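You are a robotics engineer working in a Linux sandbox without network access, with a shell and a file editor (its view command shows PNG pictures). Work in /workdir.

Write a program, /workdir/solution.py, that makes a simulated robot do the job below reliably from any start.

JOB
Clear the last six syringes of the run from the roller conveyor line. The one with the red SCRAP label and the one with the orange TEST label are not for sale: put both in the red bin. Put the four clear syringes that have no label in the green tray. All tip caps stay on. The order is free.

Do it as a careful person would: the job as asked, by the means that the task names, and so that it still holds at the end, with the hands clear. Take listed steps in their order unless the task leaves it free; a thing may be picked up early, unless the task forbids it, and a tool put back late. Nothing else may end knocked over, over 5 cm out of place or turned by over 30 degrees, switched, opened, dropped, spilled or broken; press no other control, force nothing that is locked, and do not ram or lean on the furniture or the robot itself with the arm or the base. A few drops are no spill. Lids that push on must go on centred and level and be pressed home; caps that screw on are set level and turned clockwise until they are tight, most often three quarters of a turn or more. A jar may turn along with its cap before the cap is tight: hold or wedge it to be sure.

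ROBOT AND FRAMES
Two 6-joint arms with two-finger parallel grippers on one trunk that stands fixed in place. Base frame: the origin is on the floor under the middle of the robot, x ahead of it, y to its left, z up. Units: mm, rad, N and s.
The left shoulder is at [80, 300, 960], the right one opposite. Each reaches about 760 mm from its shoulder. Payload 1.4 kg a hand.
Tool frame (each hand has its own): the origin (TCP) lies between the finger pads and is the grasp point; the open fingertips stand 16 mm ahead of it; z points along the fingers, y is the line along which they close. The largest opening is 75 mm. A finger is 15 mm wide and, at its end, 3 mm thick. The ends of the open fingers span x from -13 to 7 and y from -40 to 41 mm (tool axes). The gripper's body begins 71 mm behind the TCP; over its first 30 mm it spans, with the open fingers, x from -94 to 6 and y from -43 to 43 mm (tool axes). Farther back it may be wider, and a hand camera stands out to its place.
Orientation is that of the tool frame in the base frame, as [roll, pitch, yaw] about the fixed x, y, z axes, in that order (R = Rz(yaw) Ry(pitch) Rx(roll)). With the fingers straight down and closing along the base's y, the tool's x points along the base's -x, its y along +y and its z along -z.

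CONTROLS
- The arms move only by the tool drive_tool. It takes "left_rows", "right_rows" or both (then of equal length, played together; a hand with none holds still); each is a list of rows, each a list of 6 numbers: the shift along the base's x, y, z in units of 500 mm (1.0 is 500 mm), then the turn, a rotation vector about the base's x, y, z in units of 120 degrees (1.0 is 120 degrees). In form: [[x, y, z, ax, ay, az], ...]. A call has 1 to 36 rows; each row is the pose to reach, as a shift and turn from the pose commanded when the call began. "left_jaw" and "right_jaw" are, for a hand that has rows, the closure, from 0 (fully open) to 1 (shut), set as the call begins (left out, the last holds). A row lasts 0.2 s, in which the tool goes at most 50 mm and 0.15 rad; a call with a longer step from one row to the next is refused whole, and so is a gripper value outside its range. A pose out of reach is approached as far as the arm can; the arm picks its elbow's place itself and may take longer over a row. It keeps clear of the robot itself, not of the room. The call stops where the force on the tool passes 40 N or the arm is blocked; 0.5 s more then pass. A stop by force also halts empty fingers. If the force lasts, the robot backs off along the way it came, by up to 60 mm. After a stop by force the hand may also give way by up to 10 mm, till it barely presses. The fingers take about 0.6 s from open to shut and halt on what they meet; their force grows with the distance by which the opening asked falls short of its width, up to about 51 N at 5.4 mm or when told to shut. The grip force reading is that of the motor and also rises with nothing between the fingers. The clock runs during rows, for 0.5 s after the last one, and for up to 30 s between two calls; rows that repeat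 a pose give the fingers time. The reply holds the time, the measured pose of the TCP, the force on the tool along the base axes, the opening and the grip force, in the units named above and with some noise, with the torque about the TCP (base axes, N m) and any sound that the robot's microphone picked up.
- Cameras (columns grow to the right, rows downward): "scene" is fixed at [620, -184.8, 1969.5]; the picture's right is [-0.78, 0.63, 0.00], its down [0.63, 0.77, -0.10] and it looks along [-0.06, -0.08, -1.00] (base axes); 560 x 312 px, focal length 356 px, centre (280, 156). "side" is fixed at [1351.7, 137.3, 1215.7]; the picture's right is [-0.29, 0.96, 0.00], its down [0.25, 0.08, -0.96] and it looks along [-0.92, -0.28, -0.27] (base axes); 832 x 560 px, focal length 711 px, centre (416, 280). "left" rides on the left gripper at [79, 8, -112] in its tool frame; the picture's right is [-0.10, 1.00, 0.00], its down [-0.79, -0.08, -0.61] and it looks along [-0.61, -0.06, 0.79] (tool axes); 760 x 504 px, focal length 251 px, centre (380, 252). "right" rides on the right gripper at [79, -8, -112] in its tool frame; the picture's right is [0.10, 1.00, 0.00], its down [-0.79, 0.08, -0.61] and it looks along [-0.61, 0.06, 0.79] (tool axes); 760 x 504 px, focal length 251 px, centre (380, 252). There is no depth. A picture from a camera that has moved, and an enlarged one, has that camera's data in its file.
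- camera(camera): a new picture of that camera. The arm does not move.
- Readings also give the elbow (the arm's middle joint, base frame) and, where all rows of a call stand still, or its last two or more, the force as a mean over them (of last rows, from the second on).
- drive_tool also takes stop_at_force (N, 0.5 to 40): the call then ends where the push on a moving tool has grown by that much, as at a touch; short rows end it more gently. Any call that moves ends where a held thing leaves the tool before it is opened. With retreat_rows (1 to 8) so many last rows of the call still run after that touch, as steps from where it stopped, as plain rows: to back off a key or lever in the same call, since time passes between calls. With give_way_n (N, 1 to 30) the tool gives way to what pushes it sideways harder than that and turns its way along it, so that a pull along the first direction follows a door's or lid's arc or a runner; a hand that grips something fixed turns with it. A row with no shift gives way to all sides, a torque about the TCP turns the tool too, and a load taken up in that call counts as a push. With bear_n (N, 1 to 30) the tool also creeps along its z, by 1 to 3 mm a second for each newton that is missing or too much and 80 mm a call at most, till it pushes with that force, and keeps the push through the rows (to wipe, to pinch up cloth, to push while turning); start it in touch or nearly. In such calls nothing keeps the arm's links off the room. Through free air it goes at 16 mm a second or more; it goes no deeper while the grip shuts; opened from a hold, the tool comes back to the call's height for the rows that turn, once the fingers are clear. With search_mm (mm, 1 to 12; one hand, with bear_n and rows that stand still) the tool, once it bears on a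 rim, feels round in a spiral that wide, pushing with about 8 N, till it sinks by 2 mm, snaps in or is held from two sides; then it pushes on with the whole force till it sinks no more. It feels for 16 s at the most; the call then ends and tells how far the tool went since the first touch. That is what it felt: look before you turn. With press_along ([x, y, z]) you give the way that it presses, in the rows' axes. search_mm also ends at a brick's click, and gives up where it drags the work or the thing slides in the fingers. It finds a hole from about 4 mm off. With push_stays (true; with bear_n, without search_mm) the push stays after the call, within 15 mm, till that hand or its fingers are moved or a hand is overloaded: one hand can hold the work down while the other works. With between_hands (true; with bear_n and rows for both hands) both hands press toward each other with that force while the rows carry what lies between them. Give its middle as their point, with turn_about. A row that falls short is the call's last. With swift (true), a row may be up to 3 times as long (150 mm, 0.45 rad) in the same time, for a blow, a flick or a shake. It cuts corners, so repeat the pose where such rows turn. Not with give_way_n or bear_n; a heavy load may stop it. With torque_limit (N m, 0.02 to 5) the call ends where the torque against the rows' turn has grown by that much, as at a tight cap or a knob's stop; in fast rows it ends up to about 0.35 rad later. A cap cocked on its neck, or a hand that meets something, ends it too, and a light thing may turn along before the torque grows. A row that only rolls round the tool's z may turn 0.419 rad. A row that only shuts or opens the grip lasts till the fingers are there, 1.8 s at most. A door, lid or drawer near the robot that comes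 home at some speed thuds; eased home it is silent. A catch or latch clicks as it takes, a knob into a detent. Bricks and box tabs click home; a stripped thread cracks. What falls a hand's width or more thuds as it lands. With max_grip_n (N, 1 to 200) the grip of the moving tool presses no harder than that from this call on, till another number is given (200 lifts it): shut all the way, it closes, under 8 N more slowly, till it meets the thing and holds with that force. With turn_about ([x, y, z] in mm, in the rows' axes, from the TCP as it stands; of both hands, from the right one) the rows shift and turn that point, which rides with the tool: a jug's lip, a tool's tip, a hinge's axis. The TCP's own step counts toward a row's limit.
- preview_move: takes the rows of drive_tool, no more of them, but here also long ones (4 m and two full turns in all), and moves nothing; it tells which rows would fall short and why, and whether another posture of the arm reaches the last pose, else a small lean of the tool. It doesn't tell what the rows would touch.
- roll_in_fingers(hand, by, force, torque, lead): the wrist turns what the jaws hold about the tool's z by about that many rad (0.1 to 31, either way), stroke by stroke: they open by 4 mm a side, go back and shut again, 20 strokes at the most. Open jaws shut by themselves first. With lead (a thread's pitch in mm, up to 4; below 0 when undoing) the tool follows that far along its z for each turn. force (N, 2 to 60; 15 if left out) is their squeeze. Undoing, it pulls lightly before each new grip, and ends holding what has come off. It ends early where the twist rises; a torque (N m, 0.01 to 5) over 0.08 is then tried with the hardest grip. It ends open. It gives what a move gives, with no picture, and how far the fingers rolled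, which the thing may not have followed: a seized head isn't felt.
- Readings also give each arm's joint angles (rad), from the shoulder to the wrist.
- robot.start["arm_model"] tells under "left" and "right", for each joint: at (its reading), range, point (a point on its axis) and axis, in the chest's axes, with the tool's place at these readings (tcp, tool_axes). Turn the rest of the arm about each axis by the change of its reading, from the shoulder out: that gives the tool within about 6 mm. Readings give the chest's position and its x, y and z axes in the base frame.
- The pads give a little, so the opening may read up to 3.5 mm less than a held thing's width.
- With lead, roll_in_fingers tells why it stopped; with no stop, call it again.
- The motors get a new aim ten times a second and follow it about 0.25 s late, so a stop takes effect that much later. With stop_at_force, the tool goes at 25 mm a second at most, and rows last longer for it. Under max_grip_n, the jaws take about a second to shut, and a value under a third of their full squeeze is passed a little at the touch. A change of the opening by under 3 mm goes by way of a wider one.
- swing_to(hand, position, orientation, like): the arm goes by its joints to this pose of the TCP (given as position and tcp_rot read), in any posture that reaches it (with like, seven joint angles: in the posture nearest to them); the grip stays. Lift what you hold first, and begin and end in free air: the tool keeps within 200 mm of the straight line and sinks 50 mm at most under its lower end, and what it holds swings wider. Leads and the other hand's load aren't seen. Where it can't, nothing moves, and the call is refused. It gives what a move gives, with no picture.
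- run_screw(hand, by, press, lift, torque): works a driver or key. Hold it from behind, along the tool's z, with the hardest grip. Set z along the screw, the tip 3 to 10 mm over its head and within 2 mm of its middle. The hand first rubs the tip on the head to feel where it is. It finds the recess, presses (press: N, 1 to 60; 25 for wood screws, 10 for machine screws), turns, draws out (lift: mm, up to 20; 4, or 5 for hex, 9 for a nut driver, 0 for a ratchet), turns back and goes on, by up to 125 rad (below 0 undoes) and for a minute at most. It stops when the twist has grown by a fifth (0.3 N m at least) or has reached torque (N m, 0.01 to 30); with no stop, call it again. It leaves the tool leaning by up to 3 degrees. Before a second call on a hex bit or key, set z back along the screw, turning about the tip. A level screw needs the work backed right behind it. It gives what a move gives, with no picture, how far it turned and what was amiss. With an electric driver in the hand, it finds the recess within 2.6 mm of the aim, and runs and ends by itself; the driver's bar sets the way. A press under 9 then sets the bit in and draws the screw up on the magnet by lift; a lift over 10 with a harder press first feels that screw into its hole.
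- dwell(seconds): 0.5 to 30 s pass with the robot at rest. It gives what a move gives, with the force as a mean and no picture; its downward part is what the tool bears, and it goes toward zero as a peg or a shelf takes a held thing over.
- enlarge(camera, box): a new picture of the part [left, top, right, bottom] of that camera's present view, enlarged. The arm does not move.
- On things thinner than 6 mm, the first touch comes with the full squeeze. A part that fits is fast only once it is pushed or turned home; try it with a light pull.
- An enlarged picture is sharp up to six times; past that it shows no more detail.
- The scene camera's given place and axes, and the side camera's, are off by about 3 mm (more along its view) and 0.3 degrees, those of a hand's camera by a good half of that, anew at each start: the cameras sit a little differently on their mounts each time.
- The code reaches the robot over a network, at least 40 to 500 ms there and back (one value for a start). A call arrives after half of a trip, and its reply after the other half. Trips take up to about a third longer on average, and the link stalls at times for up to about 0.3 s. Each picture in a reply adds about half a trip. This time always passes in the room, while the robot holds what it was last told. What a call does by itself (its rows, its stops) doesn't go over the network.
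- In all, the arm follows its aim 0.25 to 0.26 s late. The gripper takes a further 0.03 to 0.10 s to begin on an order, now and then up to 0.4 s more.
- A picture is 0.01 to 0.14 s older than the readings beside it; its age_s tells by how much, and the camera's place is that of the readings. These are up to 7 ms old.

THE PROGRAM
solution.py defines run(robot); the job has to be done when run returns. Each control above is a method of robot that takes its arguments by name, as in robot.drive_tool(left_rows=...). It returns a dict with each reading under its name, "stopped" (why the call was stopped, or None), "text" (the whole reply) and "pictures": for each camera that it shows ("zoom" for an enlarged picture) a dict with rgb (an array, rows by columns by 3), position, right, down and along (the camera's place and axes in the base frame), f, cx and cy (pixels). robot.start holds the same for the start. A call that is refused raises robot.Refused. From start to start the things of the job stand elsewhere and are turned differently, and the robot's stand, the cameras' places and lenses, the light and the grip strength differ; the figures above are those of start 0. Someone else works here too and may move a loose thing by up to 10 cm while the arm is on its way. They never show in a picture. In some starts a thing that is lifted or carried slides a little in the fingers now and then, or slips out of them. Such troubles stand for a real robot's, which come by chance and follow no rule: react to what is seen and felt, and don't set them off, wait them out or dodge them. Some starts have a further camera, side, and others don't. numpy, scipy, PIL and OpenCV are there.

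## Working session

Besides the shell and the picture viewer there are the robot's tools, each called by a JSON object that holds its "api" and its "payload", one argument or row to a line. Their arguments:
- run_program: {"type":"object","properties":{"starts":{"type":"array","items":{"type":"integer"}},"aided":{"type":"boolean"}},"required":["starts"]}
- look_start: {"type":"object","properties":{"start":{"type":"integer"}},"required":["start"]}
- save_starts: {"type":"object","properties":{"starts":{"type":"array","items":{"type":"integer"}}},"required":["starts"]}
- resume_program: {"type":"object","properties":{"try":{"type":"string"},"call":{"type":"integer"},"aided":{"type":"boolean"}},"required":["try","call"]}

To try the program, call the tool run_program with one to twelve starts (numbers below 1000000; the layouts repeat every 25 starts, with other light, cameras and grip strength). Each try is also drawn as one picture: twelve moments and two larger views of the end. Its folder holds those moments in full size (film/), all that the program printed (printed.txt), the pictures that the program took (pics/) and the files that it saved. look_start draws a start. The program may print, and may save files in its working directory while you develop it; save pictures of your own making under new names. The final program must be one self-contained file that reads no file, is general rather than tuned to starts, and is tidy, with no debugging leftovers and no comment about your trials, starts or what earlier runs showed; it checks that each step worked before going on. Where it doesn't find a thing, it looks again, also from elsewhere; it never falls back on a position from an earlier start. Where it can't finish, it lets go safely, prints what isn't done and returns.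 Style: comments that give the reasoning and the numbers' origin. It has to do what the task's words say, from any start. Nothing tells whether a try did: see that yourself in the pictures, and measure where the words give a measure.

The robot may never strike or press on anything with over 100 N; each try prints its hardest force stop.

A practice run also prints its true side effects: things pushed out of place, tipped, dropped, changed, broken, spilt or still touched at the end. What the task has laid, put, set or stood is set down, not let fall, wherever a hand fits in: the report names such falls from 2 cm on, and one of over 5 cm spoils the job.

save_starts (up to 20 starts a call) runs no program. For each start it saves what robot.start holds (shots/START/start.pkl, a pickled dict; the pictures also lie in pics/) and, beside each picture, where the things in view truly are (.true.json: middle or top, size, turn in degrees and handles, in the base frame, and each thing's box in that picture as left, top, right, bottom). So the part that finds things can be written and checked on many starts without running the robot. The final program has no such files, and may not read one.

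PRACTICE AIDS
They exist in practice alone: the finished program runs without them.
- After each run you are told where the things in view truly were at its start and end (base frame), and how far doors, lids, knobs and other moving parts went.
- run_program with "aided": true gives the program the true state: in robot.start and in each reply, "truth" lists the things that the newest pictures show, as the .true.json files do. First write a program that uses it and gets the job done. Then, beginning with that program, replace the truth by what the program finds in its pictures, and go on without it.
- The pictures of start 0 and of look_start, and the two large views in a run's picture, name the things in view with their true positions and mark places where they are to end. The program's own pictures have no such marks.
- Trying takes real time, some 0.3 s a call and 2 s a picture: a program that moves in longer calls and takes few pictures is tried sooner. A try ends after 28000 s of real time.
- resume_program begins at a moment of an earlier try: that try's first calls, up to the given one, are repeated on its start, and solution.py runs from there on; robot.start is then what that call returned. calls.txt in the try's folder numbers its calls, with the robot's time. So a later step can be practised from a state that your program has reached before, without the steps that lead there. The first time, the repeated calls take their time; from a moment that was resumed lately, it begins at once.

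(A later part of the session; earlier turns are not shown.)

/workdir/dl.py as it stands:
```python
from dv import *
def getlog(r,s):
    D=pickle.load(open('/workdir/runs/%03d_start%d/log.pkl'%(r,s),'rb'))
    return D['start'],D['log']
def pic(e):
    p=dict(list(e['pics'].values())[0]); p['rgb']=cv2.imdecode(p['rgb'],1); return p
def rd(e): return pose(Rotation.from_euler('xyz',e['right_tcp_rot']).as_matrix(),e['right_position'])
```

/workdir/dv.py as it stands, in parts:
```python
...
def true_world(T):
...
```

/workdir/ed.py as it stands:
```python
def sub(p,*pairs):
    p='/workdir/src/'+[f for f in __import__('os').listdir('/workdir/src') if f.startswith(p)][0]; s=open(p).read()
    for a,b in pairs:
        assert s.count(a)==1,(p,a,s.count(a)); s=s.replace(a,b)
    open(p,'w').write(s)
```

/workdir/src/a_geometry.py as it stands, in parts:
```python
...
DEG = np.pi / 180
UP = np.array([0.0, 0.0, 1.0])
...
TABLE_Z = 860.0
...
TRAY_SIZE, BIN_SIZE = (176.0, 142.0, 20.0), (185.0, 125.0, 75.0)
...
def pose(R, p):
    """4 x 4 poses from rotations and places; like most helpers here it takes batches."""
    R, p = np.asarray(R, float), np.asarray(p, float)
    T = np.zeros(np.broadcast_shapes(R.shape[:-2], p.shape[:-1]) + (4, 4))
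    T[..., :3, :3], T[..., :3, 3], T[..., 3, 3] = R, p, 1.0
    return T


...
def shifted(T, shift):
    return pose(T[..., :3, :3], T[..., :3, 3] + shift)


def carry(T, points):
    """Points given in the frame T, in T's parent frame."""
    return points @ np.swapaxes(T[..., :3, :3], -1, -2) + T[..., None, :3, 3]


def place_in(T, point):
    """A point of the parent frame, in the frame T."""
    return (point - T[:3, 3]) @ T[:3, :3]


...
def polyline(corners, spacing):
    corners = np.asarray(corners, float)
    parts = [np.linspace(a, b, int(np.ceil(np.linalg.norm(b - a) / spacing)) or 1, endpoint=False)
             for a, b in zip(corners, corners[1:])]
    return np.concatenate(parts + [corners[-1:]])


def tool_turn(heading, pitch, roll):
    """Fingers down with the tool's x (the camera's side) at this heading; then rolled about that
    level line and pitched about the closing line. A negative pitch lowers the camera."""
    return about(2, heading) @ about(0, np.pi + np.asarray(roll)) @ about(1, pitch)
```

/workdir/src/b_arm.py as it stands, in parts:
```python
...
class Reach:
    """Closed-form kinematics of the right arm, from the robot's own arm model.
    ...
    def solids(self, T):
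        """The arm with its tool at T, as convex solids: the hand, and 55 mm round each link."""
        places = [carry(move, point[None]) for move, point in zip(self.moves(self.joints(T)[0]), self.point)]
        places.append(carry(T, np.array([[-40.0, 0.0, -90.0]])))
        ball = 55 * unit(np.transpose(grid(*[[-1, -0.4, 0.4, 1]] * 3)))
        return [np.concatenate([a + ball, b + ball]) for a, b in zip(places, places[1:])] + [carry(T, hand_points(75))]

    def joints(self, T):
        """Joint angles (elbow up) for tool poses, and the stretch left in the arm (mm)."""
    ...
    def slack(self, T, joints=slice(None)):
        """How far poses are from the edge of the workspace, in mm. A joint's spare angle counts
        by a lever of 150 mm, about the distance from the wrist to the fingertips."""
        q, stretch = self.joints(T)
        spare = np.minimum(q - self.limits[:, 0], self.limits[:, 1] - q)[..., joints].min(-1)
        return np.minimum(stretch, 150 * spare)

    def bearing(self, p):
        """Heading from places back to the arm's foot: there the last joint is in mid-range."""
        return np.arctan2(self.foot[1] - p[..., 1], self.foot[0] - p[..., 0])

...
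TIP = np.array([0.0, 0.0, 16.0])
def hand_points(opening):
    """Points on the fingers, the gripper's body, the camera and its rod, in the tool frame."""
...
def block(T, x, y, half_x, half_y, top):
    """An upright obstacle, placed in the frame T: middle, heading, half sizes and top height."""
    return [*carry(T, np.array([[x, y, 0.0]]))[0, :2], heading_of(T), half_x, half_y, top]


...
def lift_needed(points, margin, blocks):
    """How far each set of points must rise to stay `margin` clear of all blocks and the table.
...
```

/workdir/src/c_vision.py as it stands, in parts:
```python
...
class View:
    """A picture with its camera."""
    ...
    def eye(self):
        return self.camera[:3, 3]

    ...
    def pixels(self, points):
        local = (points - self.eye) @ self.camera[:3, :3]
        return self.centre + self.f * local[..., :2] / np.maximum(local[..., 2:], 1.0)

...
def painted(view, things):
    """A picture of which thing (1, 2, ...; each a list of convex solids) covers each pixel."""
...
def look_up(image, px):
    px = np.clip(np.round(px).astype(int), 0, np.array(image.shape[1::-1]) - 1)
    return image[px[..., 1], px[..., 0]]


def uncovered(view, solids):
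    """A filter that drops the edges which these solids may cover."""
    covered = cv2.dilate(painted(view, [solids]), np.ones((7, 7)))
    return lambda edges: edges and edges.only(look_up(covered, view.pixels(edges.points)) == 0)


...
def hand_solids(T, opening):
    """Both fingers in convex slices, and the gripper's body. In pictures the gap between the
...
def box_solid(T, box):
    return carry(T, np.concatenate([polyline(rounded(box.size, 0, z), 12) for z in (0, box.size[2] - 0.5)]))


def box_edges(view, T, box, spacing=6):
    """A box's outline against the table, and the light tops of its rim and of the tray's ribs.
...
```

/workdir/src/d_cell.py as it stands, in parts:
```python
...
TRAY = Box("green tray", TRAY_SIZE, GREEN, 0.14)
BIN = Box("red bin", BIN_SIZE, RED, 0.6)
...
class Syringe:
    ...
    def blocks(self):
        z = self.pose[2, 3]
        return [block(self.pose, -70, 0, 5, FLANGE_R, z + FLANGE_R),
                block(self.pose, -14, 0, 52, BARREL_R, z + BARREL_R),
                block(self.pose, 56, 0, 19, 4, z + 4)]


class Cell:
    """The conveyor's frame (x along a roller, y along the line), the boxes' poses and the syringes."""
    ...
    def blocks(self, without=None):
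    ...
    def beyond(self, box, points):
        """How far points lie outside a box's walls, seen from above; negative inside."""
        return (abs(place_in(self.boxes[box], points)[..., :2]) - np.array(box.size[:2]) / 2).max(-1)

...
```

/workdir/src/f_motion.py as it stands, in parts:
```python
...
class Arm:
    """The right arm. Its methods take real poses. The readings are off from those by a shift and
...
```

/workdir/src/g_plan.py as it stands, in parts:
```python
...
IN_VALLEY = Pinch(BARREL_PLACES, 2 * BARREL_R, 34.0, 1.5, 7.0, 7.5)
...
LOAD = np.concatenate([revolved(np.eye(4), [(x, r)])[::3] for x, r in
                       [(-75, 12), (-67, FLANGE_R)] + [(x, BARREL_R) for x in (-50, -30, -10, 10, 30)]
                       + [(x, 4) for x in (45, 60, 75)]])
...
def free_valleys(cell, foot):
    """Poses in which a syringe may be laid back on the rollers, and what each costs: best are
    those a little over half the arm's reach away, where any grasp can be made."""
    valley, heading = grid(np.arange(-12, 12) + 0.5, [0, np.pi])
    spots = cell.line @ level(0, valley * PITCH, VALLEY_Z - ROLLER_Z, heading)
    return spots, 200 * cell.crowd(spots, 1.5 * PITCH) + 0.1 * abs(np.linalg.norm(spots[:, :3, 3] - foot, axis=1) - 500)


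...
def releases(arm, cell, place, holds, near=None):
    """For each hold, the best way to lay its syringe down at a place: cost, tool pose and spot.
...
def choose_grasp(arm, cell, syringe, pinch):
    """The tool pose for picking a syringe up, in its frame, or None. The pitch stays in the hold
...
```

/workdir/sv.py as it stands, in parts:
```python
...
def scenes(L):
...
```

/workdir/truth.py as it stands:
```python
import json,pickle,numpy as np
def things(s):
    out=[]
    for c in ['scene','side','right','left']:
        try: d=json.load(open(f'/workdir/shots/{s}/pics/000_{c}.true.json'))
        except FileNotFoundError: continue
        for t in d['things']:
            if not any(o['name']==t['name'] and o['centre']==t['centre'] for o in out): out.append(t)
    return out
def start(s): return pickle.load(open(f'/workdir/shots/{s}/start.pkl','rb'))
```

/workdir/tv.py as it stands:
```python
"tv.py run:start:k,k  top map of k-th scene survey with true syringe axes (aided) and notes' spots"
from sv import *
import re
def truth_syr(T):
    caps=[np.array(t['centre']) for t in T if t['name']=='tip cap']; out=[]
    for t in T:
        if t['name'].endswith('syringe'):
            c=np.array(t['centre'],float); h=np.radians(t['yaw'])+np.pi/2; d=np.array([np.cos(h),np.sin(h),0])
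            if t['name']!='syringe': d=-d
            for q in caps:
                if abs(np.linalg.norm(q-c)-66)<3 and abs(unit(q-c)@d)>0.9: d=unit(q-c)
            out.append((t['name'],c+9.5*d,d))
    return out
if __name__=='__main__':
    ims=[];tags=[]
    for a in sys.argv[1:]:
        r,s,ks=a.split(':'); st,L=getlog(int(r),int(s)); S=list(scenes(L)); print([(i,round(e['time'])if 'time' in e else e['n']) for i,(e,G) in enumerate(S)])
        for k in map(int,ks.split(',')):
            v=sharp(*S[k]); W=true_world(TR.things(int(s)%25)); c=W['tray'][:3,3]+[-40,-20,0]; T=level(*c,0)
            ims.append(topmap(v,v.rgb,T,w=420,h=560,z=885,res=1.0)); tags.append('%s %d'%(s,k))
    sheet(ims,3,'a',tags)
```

View /workdir/view/a.png

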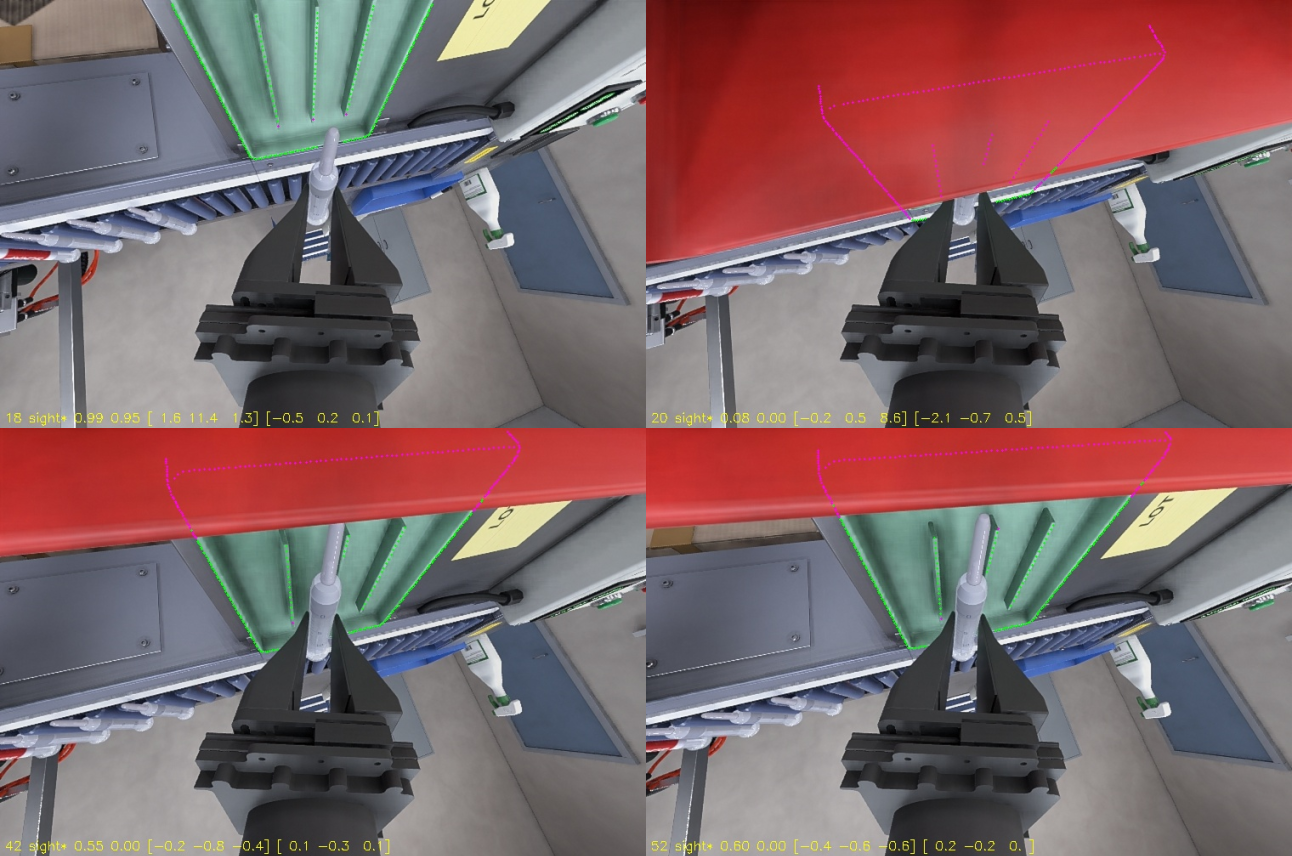

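```bash
cd /workdir; cat > /tmp/e.py <<'E'
from ed import sub
sub('g',("""    cost = np.where(fair, cost + lift + 2 * np.maximum(lift - 14, 0), np.inf)
""","""    cost = np.where(fair, cost + lift + 2 * np.maximum(lift - 14, 0), np.inf)
    if place is TRAY:
        # The hand's camera has to see the tray past the bin, which may stand right beside it.
        sight_line = carry(tools[fair], polyline([arm.camera[:3, 3], TIP + [75, 0, 0]], 15))
        hidden = lift_needed(sight_line, 10.0, [block(cell.boxes[BIN], 0, 0, *np.divide(BIN_SIZE[:2], 2), TABLE_Z + BIN_SIZE[2])])
        cost[fair] += 0.5 * np.maximum(hidden - lift[fair], 0)
"""))
E
cp src/g_plan.py /tmp/g_old.py; python t_plan.py 10 > /tmp/before.txt;  python /tmp/e.py; cat /tmp/before.txt;  python t_plan.py 10
```

```text
10 T-38, r0 a12 s30>r-18 d13 s40|B-45, r0 a0 s99>r-6 d4 s81|T-22, r0 a-15 s92>r-18 d13 s71|T-22, r0 a-15 s99>r-24 d14 s36|T-22, r0 a0 s99>r-30 d16 s33|B-38, r0 a0 s97>r18 d4 s50 2s
10 T15, r0 a12 s21>r-18 d14 s38|B-45, r0 a0 s99>r-6 d4 s81|T-7, r0 a-15 s51>r18 d13 s41|T-7, r0 a-15 s71>r24 d14 s36|T-15, r0 a0 s99>r-30 d16 s31|B-38, r0 a0 s97>r18 d4 s50 2s
```

```bash
cd /workdir; cp /tmp/g_old.py src/g_plan.py; cat > t_vis.py <<'E'
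"how much of the tray the hand camera sees at the low look, per layout"
from dv import *
import dv
class R: pass
N=[]
dv.note=lambda *a:N.append(a)
for s in map(int,sys.argv[1:] or range(25)):
    r=R(); r.start=TR.start(s); arm=Arm(r); W=true_world(TR.things(s)); c=Cell(); c.line=W['line']; c.boxes={TRAY:W['tray'],BIN:W['bin']}
    c.syringes=[Syringe(S,n!='syringe') for S,n in W['syr']]; out=[]; v=View(r.start['pictures']['right'])
    for y in sorted(c.syringes,key=lambda y:c.beyond(TRAY,y.pose[:3,3])):
        H=choose_grasp(arm,c,y,IN_VALLEY)
        if H is None: y.pose=free_valleys(c,arm.reach.foot)[0][free_valleys(c,arm.reach.foot)[1].argmin()]; H=choose_grasp(arm,c,y,IN_VALLEY)
        n=N[-1]; c.syringes.remove(y)
        cost,TT,sp=releases(arm,c,y.box,H[None])[0]
        if y.box is TRAY:
            T=shifted(TT,20*UP); T=shifted(T,UP*(max(lift_needed(carry(T,np.concatenate([hand_points(17),carry(np.linalg.inv(H),LOAD)])),20,c.blocks()),0)-10))
            v.camera=T@arm.camera; e=box_edges(v,c.boxes[TRAY],TRAY); a=uncovered(v,hand_solids(T,17))(e); b=uncovered(v,hand_solids(T,17)+[box_solid(c.boxes[BIN],BIN)])(e)
            out.append('p%3d d%2.0f s%2.0f c%2.0f %3d/%3d'%(n[2],(TT@np.linalg.inv(H))[2,3]-sp[2,3],min(99,arm.reach.slack(TT)),cost,len(b.points),len(a.points)))
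        y.pose=sp; c.syringes.append(y)
    print('%2d'%s,' | '.join(out))
E
python t_vis.py > /tmp/before.txt; cat > /tmp/e.py <<'E'
from ed import sub
sub('g',("""    cost = np.where(fair, cost + lift + 2 * np.maximum(lift - 14, 0), np.inf)
""","""    cost = np.where(fair, cost + lift + 2 * np.maximum(lift - 14, 0), np.inf)
    if place is TRAY:
        # The hand's camera has to see the tray past the bin, which may stand right beside it.
        eyes = shifted(tools[fair] @ arm.camera, np.outer(lift[fair], UP))[:, :3, 3]
        sight_lines = np.linspace(eyes, (eyes + cell.boxes[TRAY][:3, 3]) / 2, 6, axis=1)
        cost[fair] += 0.5 * np.maximum(lift_needed(sight_lines, 15.0, [box_block(cell.boxes[BIN], BIN_SIZE)]), 0)
"""))
sub('b',("""def box_blocks(T, size):""","""def box_block(T, size):
    return block(T, 0, 0, size[0] / 2, size[1] / 2, TABLE_Z + size[2])


def box_blocks(T, size):"""))
E
python /tmp/e.py; python t_vis.py > /tmp/after.txt; cat /tmp/before.txt; diff /tmp/before.txt /tmp/after.txt | grep '>'
```

```text
 0 p-45 d 8 s28 c15 280/280 | p-45 d13 s32 c16 266/280 | p-45 d11 s28 c17 312/312 | p-45 d13 s30 c18 241/285
 1 p-38 d14 s43 c20  45/296 | p-22 d13 s56 c17 240/240 | p-22 d15 s61 c21 262/283 | p-15 d17 s42 c27 246/261
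 2 p-30 d 8 s62 c 9 300/325 | p-30 d 8 s64 c 9 292/298 | p-30 d10 s57 c11 294/336 | p-30 d10 s49 c11 269/269
 3 p-45 d 8 s70 c 9 305/305 | p-38 d 8 s48 c10 295/295 | p-38 d10 s55 c12 297/297 | p-38 d10 s39 c12 324/324
 4 p-45 d 8 s74 c 9 310/310 | p-38 d 8 s54 c10 308/308 | p-30 d10 s43 c12 334/334 | p-38 d10 s42 c12 287/287
 5 p-45 d 8 s93 c 9 310/310 | p-30 d 8 s41 c10 318/318 | p-30 d10 s39 c12 336/336 | p-38 d10 s56 c11 298/298
 6 p-22 d10 s39 c14 305/308 | p-15 d11 s64 c15 292/292 | p-15 d13 s56 c15 298/298 | p-15 d14 s53 c17 312/312
 7 p-30 d 8 s62 c 9 289/326 | p-30 d 8 s64 c 9 301/301 | p-30 d10 s57 c11 261/335 | p-30 d10 s49 c11 295/295
 8 p-45 d 8 s75 c 9 253/305 | p-38 d 8 s56 c10 276/297 | p-30 d10 s47 c12 276/277 | p-38 d10 s41 c12 275/323
 9 p-45 d 8 s99 c 9 319/319 | p-38 d 8 s63 c10 337/337 | p-38 d10 s45 c11 290/290 | p-38 d10 s53 c11 285/285
10 p-38 d13 s40 c17 144/311 | p-22 d13 s71 c17 238/238 | p-22 d14 s36 c19 307/307 | p-22 d16 s33 c23 295/295
11 p-30 d 8 s52 c10 323/323 | p-30 d 8 s52 c10 293/293 | p-22 d10 s41 c12 275/275 | p-30 d10 s38 c12 335/335
12 p-45 d 8 s70 c 9 308/308 | p-38 d 8 s57 c10 336/336 | p-38 d10 s41 c12 286/286 | p-38 d10 s47 c11 274/284
13 p-45 d 8 s40 c11 281/281 | p-45 d11 s36 c13 309/309 | p-45 d12 s36 c14 309/309 | p-45 d14 s33 c18 316/316
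14 p-45 d 8 s89 c 9 312/312 | p-30 d 8 s43 c10 299/299 | p-30 d10 s47 c12 281/281 | p-38 d10 s47 c11 284/284
15 p-30 d 8 s61 c10 312/326 | p-30 d 8 s60 c10 288/293 | p-22 d10 s48 c12 275/275 | p-30 d10 s48 c11 317/337
16 p-30 d 8 s62 c 9 318/326 | p-30 d 8 s64 c 9 300/300 | p-30 d10 s57 c11 249/337 | p-30 d10 s49 c11 296/296
17 p-45 d 8 s61 c 9 305/305 | p-38 d 8 s44 c10 315/315 | p-38 d10 s44 c12 287/287 | p-38 d10 s37 c12 322/322
18 p-45 d 8 s84 c 9 310/310 | p-38 d 8 s53 c10 304/304 | p-38 d10 s59 c11 286/286 | p-38 d10 s52 c11 283/283
19 p-45 d 8 s66 c 9 303/303 | p-38 d 8 s51 c10 312/312 | p-38 d10 s52 c12 288/288 | p-38 d10 s40 c12 323/323
20 p-45 d14 s30 c19 223/290 | p-22 d13 s36 c17 287/287 | p-22 d15 s61 c21 262/286 | p-15 d17 s52 c26 247/262
21 p-45 d 8 s82 c 9 304/304 | p-38 d 8 s50 c10 296/296 | p-38 d10 s58 c11 323/323 | p-38 d10 s49 c11 298/298
22 p-45 d14 s96 c17 266/266 | p-22 d12 s40 c15 288/288 | p-22 d13 s37 c16 288/288 | p-22 d14 s34 c19 282/282
23 p-45 d14 s77 c18 315/315 | p-22 d14 s39 c20 267/267 | p-22 d15 s53 c21 302/302 | p  0 d17 s31 c28 272/281
24 p-45 d 8 s75 c 9 301/301 | p-38 d 8 s57 c 9 313/313 | p-38 d10 s51 c11 320/320 | p-38 d10 s57 c11 288/288
>  1 p-45 d14 s30 c21 226/288 | p-15 d14 s51 c19 281/281 | p-22 d15 s61 c21 262/283 | p-15 d17 s42 c27 246/261
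> 10 p-38 d13 s23 c20 221/273 | p-22 d13 s42 c17 282/282 | p-22 d14 s36 c19 307/307 | p-22 d16 s33 c23 295/295
> 22 p-38 d13 s99 c17 241/241 | p-22 d12 s40 c15 288/288 | p-22 d13 s37 c16 288/288 | p-22 d14 s34 c19 282/282
```

```bash
cd /workdir; cat > t_park.py <<'E'
from dl import *
class R: pass
cams=[View(TR.start(s)['pictures']['scene']) for s in range(25)]
print(np.array([c.eye for c in cams]).round().T)
for r,ss in ((17,(55,56,57,58,59,60,61,62,64,65,66,67)),):
    print([ (s,getlog(r,s)[0]['pictures']['scene']['position']) for s in ss][:5])
P=[(180,100),(150,190),(100,200),(60,230),(230,0),(200,-60),(0,230)]
rows=[]
for s in range(25):
    st=TR.start(s); re=Reach(st); W=true_world(TR.things(s)); v=cams[s]; out=[]
    for off in P:
        place=np.append(re.foot[:2]+off,1020); T=pose(tool_turn(re.bearing(place),-20*DEG,0),place)
        m=painted(v,[re.solids(T)])
        pts=np.concatenate([carry(S,np.outer(np.linspace(-75,75,10),[1,0,0])) for S,_ in W['syr']])
        bx=np.concatenate([box_solid(W['tray'],TRAY),box_solid(W['bin'],BIN)])
        out.append('%2d/%2.0f'%(look_up(m,v.pixels(pts)).sum(),100*look_up(m,v.pixels(bx)).mean()))
        if s==0: print(off,re.slack(T).round(),re.joints(T)[0].round(2))
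    print('%2d'%s,v.eye.round(),*out)
E
python t_park.py
```

```text
[[ 620.  503.  543.  333.  778.  606.  241.  356.  428.  607.  306.  139.
   288.  438.  382.  672.  334.  725.  374.  585.  587.  598.  273.  710.
   285.]
 [-185. -342. -218. -267. -185.   63.   -5.   59.   66. -499.  -79. -622.
  -124. -304.  -18. -217.  216. -295. -292.   45. -374.   49.  131.  -80.
   -12.]
 [1970. 1971. 1973. 1993. 1938. 1945. 1979. 1972. 1967. 1942. 1993. 2282.
  1992. 1976. 1988. 1935. 1918. 1926. 1989. 1950. 1952. 1952. 2317. 1955.
  1981.]]
[(55, array([ 603.6, -202.1, 1969. ])), (56, array([ 636.3,  -23.3, 1939.7])), (57, array([ 689.5, -146.4, 1925.8])), (58, array([ 529.2,  -73.3, 1981.8])), (59, array([ 643.2, -427.5, 1955.2]))]
(180, 100) 49.0 [ 0.51 -0.39  1.98  1.21  1.57 -0.  ]
(150, 190) 56.0 [ 0.9  -0.26  1.89  1.16  1.57 -0.  ]
(100, 200) 53.0 [ 1.11 -0.33  1.93  1.18  1.57 -0.  ]
(60, 230) 55.0 [ 1.32 -0.27  1.9   1.17  1.57 -0.  ]
(230, 0) 54.0 [-0.   -0.3   1.92  1.18  1.57 -0.  ]
(200, -60) 50.0 [-0.29 -0.38  1.97  1.2   1.57 -0.  ]
(0, 230) 54.0 [ 1.57 -0.3   1.92  1.18  1.57 -0.  ]
 0 [ 620. -185. 1970.]  0/ 0  0/ 0  0/ 0  0/ 0  0/ 0  0/ 0  0/ 0
 1 [ 503. -342. 1971.]  0/ 0  0/ 0  0/ 0  0/ 0  0/ 0  0/ 0  0/ 0
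 2 [ 543. -218. 1973.]  0/ 0  0/ 0  0/ 0  0/ 0  0/ 0  3/ 0  0/ 0
 3 [ 333. -267. 1993.]  0/ 0  0/ 0  0/ 0  0/ 0  0/ 0  0/ 0  0/ 0
 4 [ 778. -185. 1938.]  0/ 0  0/ 0  0/ 0  0/ 0  0/ 0  0/ 0  0/ 0
 5 [ 606.   63. 1945.]  0/ 0  0/ 0  0/ 0  0/ 0  4/ 0  7/ 0  0/ 0
 6 [ 241.   -5. 1979.]  0/ 0  0/ 0  0/ 0  0/ 0 14/ 0 32/ 0  0/ 0
 7 [ 356.   59. 1972.]  0/ 0  0/ 0  0/ 0  0/ 0 20/ 0 29/ 0  0/ 0
 8 [ 428.   66. 1967.]  0/ 0  0/ 0  0/ 0  0/ 0 11/ 0 18/ 0  0/ 0
 9 [ 607. -499. 1942.]  0/ 0  0/ 0  0/ 0  0/ 0  0/ 0  0/ 0  0/ 0
10 [ 306.  -79. 1993.]  0/ 0  0/ 0  0/ 0  0/ 0  2/ 0 14/ 0  0/ 0
11 [ 139. -622. 2282.]  0/ 0  0/ 0  0/ 0  0/ 0  0/ 0  0/ 0  0/ 0
12 [ 288. -124. 1992.]  0/ 0  0/ 0  0/ 0  0/ 0  0/ 0 12/ 0  0/ 0
13 [ 438. -304. 1976.]  0/ 0  0/ 0  0/ 0  0/ 0  0/ 0  0/ 0  0/ 0
14 [ 382.  -18. 1988.]  0/ 0  0/ 0  0/ 0  0/ 0  6/ 0 15/ 0  0/ 0
15 [ 672. -217. 1935.]  0/ 0  0/ 0  0/ 0  0/ 0  0/ 0  2/ 0  0/ 0
16 [ 334.  216. 1918.]  8/ 0  0/ 0  0/ 0  0/ 0 38/ 0 30/ 0  0/ 0
17 [ 725. -295. 1926.]  0/ 0  0/ 0  0/ 0  0/ 0  0/ 0  0/ 0  0/ 0
18 [ 374. -292. 1989.]  0/ 0  0/ 0  0/ 0  0/ 0  0/ 0  0/ 0  0/ 0
19 [ 585.   45. 1950.]  0/ 0  0/ 0  0/ 0  0/ 0  4/ 0  8/ 0  0/ 0
20 [ 587. -374. 1952.]  0/ 0  0/ 0  0/ 0  0/ 0  0/ 0  0/ 0  0/ 0
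21 [ 598.   49. 1952.]  0/ 0  0/ 0  0/ 0  0/ 0  4/ 0  7/ 0  0/ 0
22 [ 273.  131. 2317.]  0/ 0  0/ 0  0/ 0  0/ 0  9/ 0 19/ 0  0/ 0
23 [ 710.  -80. 1955.]  0/ 0  0/ 0  0/ 0  0/ 0  0/ 0  0/ 0  0/ 0
24 [ 285.  -12. 1981.]  0/ 0  0/ 0  0/ 0  0/ 0 10/ 0 22/ 0  0/ 0
```

```bash
cd /workdir; cat > t_true.py <<'E'
from tv import *
for s in (2,9,25):
    st,L=getlog(16,s); W=true_world(TR.things(s%25)); seen=[]
    for k,(e,G) in enumerate(scenes(L)):
        T=e.get('truth') or []
        for n,c,d in truth_syr(T):
            key=(n,*np.round(c/3).astype(int))
            if any(np.linalg.norm(c-o)<3 for o in seen): continue
            seen.append(c); l=place_in(W['line'],c); dl=d@W['line'][:3,:3]
            if k: print(s,k,n[:8],c.round(),'line',l.round(),'head %d tilt %.0f'%(np.degrees(np.arctan2(dl[1],dl[0])),np.degrees(np.arcsin(d[2]))),'tray',place_in(W['tray'],c).round())
print([t for t in T if 'syringe' in t['name']][:1],[t for t in T if 'cap' in t['name']][:1])
E
python t_true.py
```

```text
2 1 test syr [ 578. -140.  875.] line [ 420. -313.   -4.] head 77 tilt -3 tray [   7. -190.   15.]
2 2 syringe [ 568. -522.  896.] line [  38. -303.   17.] head 21 tilt 0 tray [ 17. 192.  36.]
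2 5 syringe [ 584. -349.  875.] line [ 211. -319.   -4.] head 90 tilt -3 tray [ 1. 19. 15.]
2 6 syringe [ 584. -320.  875.] line [ 240. -319.   -4.] head 87 tilt -3 tray [  1. -10.  15.]
2 7 syringe [ 586. -282.  875.] line [ 278. -321.   -4.] head 90 tilt -3 tray [ -1. -48.  15.]
2 9 scrap sy [ 532. -346.  887.] line [ 214. -267.    8.] head 46 tilt -4 tray [53. 16. 27.]
9 1 syringe [ 581. -650.  898.] line [ -40. -266.   19.] head -146 tilt 0 tray [  53. -270.   38.]
9 2 syringe [ 624. -357.  875.] line [ 253. -309.   -4.] head 70 tilt -3 tray [-2. 21. 15.]
9 3 test syr [ 636. -135.  875.] line [ 475. -321.   -4.] head -174 tilt -3 tray [-63. 234.  15.]
9 4 syringe [ 553. -620.  890.] line [  -9. -238.   11.] head -180 tilt 0 tray [  17. -251.   30.]
9 5 syringe [ 620. -387.  875.] line [ 223. -305.   -4.] head 71 tilt -3 tray [ 4. -9. 15.]
9 7 syringe [ 638. -326.  875.] line [ 284. -323.   -4.] head 70 tilt -3 tray [ 1. 55. 15.]
9 8 syringe [ 446. -643.  898.] line [ -33. -131.   19.] head 117 tilt 0 tray [ -77. -308.   38.]
9 9 syringe [ 590. -411.  875.] line [ 199. -275.   -4.] head 74 tilt 0 tray [-16. -42.  15.]
9 10 syringe [ 644. -320.  875.] line [ 290. -329.   -4.] head 67 tilt -3 tray [ 5. 62. 15.]
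9 10 scrap sy [ 603. -263.  916.] line [ 347. -288.   37.] head -49 tilt -0 tray [-52. 103.  56.]
9 11 scrap sy [ 600. -261.  917.] line [ 349. -285.   38.] head -36 tilt -0 tray [-56. 103.  57.]
9 12 scrap sy [ 598. -265.  914.] line [ 345. -283.   35.] head -31 tilt -0 tray [-56.  99.  54.]
9 13 scrap sy [ 584. -274.  908.] line [ 337. -269.   29.] head 0 tilt -0 tray [-67.  86.  48.]
9 14 syringe [ 619. -360.  875.] line [ 250. -304.   -4.] head 72 tilt -3 tray [-6. 16. 15.]
9 14 syringe [ 617. -387.  875.] line [ 223. -302.   -4.] head 72 tilt -3 tray [  1. -10.  15.]
9 14 syringe [ 658. -328.  875.] line [ 282. -343.   -4.] head -106 tilt 0 tray [21. 59. 15.]
9 14 syringe [ 605. -416.  875.] line [ 194. -290.   -4.] head -106 tilt -3 tray [ -1. -41.  15.]
9 14 scrap sy [ 455. -578.  965.] line [  32. -140.   86.] head -146 tilt -0 tray [ -89. -243.  105.]
9 15 syringe [ 619. -364.  875.] line [ 246. -304.   -4.] head 96 tilt -3 tray [-5. 12. 15.]
9 15 syringe [ 640. -321.  875.] line [ 289. -325.   -4.] head 66 tilt -3 tray [ 2. 60. 15.]
9 15 syringe [ 587. -410.  875.] line [ 200. -272.   -4.] head 74 tilt 0 tray [-20. -42.  15.]
9 15 scrap sy [ 458. -600.  892.] line [  10. -143.   13.] head 176 tilt -0 tray [ -79. -264.   32.]
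25 1 syringe [680. -65. 876.] line [ 233. -320.   -3.] head 70 tilt -3 tray [ -8. -23.  16.]
25 2 syringe [ 644. -360.  894.] line [ 50. -87.  15.] head -29 tilt -6 tray [149. 229.  34.]
25 3 syringe [ 693. -283.  892.] line [  70. -175.   13.] head -25 tilt 0 tray [ 73. 180.  32.]
25 4 syringe [ 700. -283.  892.] line [  65. -180.   13.] head -62 tilt 0 tray [ 67. 183.  32.]
25 5 syringe [ 698. -161.  892.] line [ 153. -265.   13.] head 38 tilt -1 tray [17. 71. 32.]
25 8 syringe [693. -98. 877.] line [ 201. -306.   -2.] head 70 tilt -3 tray [-6. 13. 17.]
25 9 scrap sy [597. -46. 884.] line [ 305. -275.    5.] head 118 tilt -0 tray [ 60. -75.  24.]
25 10 scrap sy [585. -31. 871.] line [ 325. -278.   -8.] head 81 tilt -3 tray [ 64. -94.  11.]
25 13 syringe [ 430. -650.  890.] line [ -4. 270.  11.] head 0 tilt 0 tray [466. 402.  30.]
25 14 syringe [ 654. -332.  892.] line [  63. -113.   13.] head -1 tilt -4 tray [129. 208.  32.]
25 15 syringe [ 715. -128.  883.] line [ 164. -300.    4.] head 73 tilt 0 tray [-12.  49.  23.]
25 15 syringe [ 699. -168.  891.] line [ 147. -260.   12.] head 52 tilt 0 tray [19. 78. 31.]
25 17 test syr [568.  76. 875.] line [ 413. -340.   -4.] head 83 tilt -3 tray [  35. -198.   15.]
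25 18 syringe [ 717. -166.  891.] line [ 136. -275.   12.] head -128 tilt 0 tray [ 1. 84. 31.]
25 22 syringe [690. -97. 877.] line [ 203. -305.   -2.] head 70 tilt 0 tray [-3. 10. 17.]
[{'name': 'syringe', 'centre': [723.0, -124.0, 883.0], 'size': [27.0, 27.0, 118.0], 'yaw': 118.0, 'tilt': 100, 'foot_top_z': [857.0, 910.0]}] [{'name': 'tip cap', 'centre': [523.0, 41.0, 872.0], 'size': [9.0, 8.0, 37.0], 'yaw': -50.0, 'tilt': 93, 'foot_top_z': [865.0, 879.0]}]
```

```bash
cd /workdir; python tv.py 16:25:2,3,14 16:9:1,8,15 | cut -c1-200
```

```text
[(0, 2), (1, 33), (2, 58), (3, 82), (4, 101), (5, 125), (6, 138), (7, 151), (8, 181), (9, 206), (10, 221), (11, 234), (12, 246), (13, 270), (14, 294), (15, 327), (16, 351), (17, 383), (18, 391), (19, 
[(0, 2), (1, 29), (2, 58), (3, 94), (4, 120), (5, 150), (6, 175), (7, 206), (8, 231), (9, 261), (10, 287), (11, 304), (12, 321), (13, 338), (14, 361), (15, 379), (16, 393), (17, 407), (18, 421), (19, 
```

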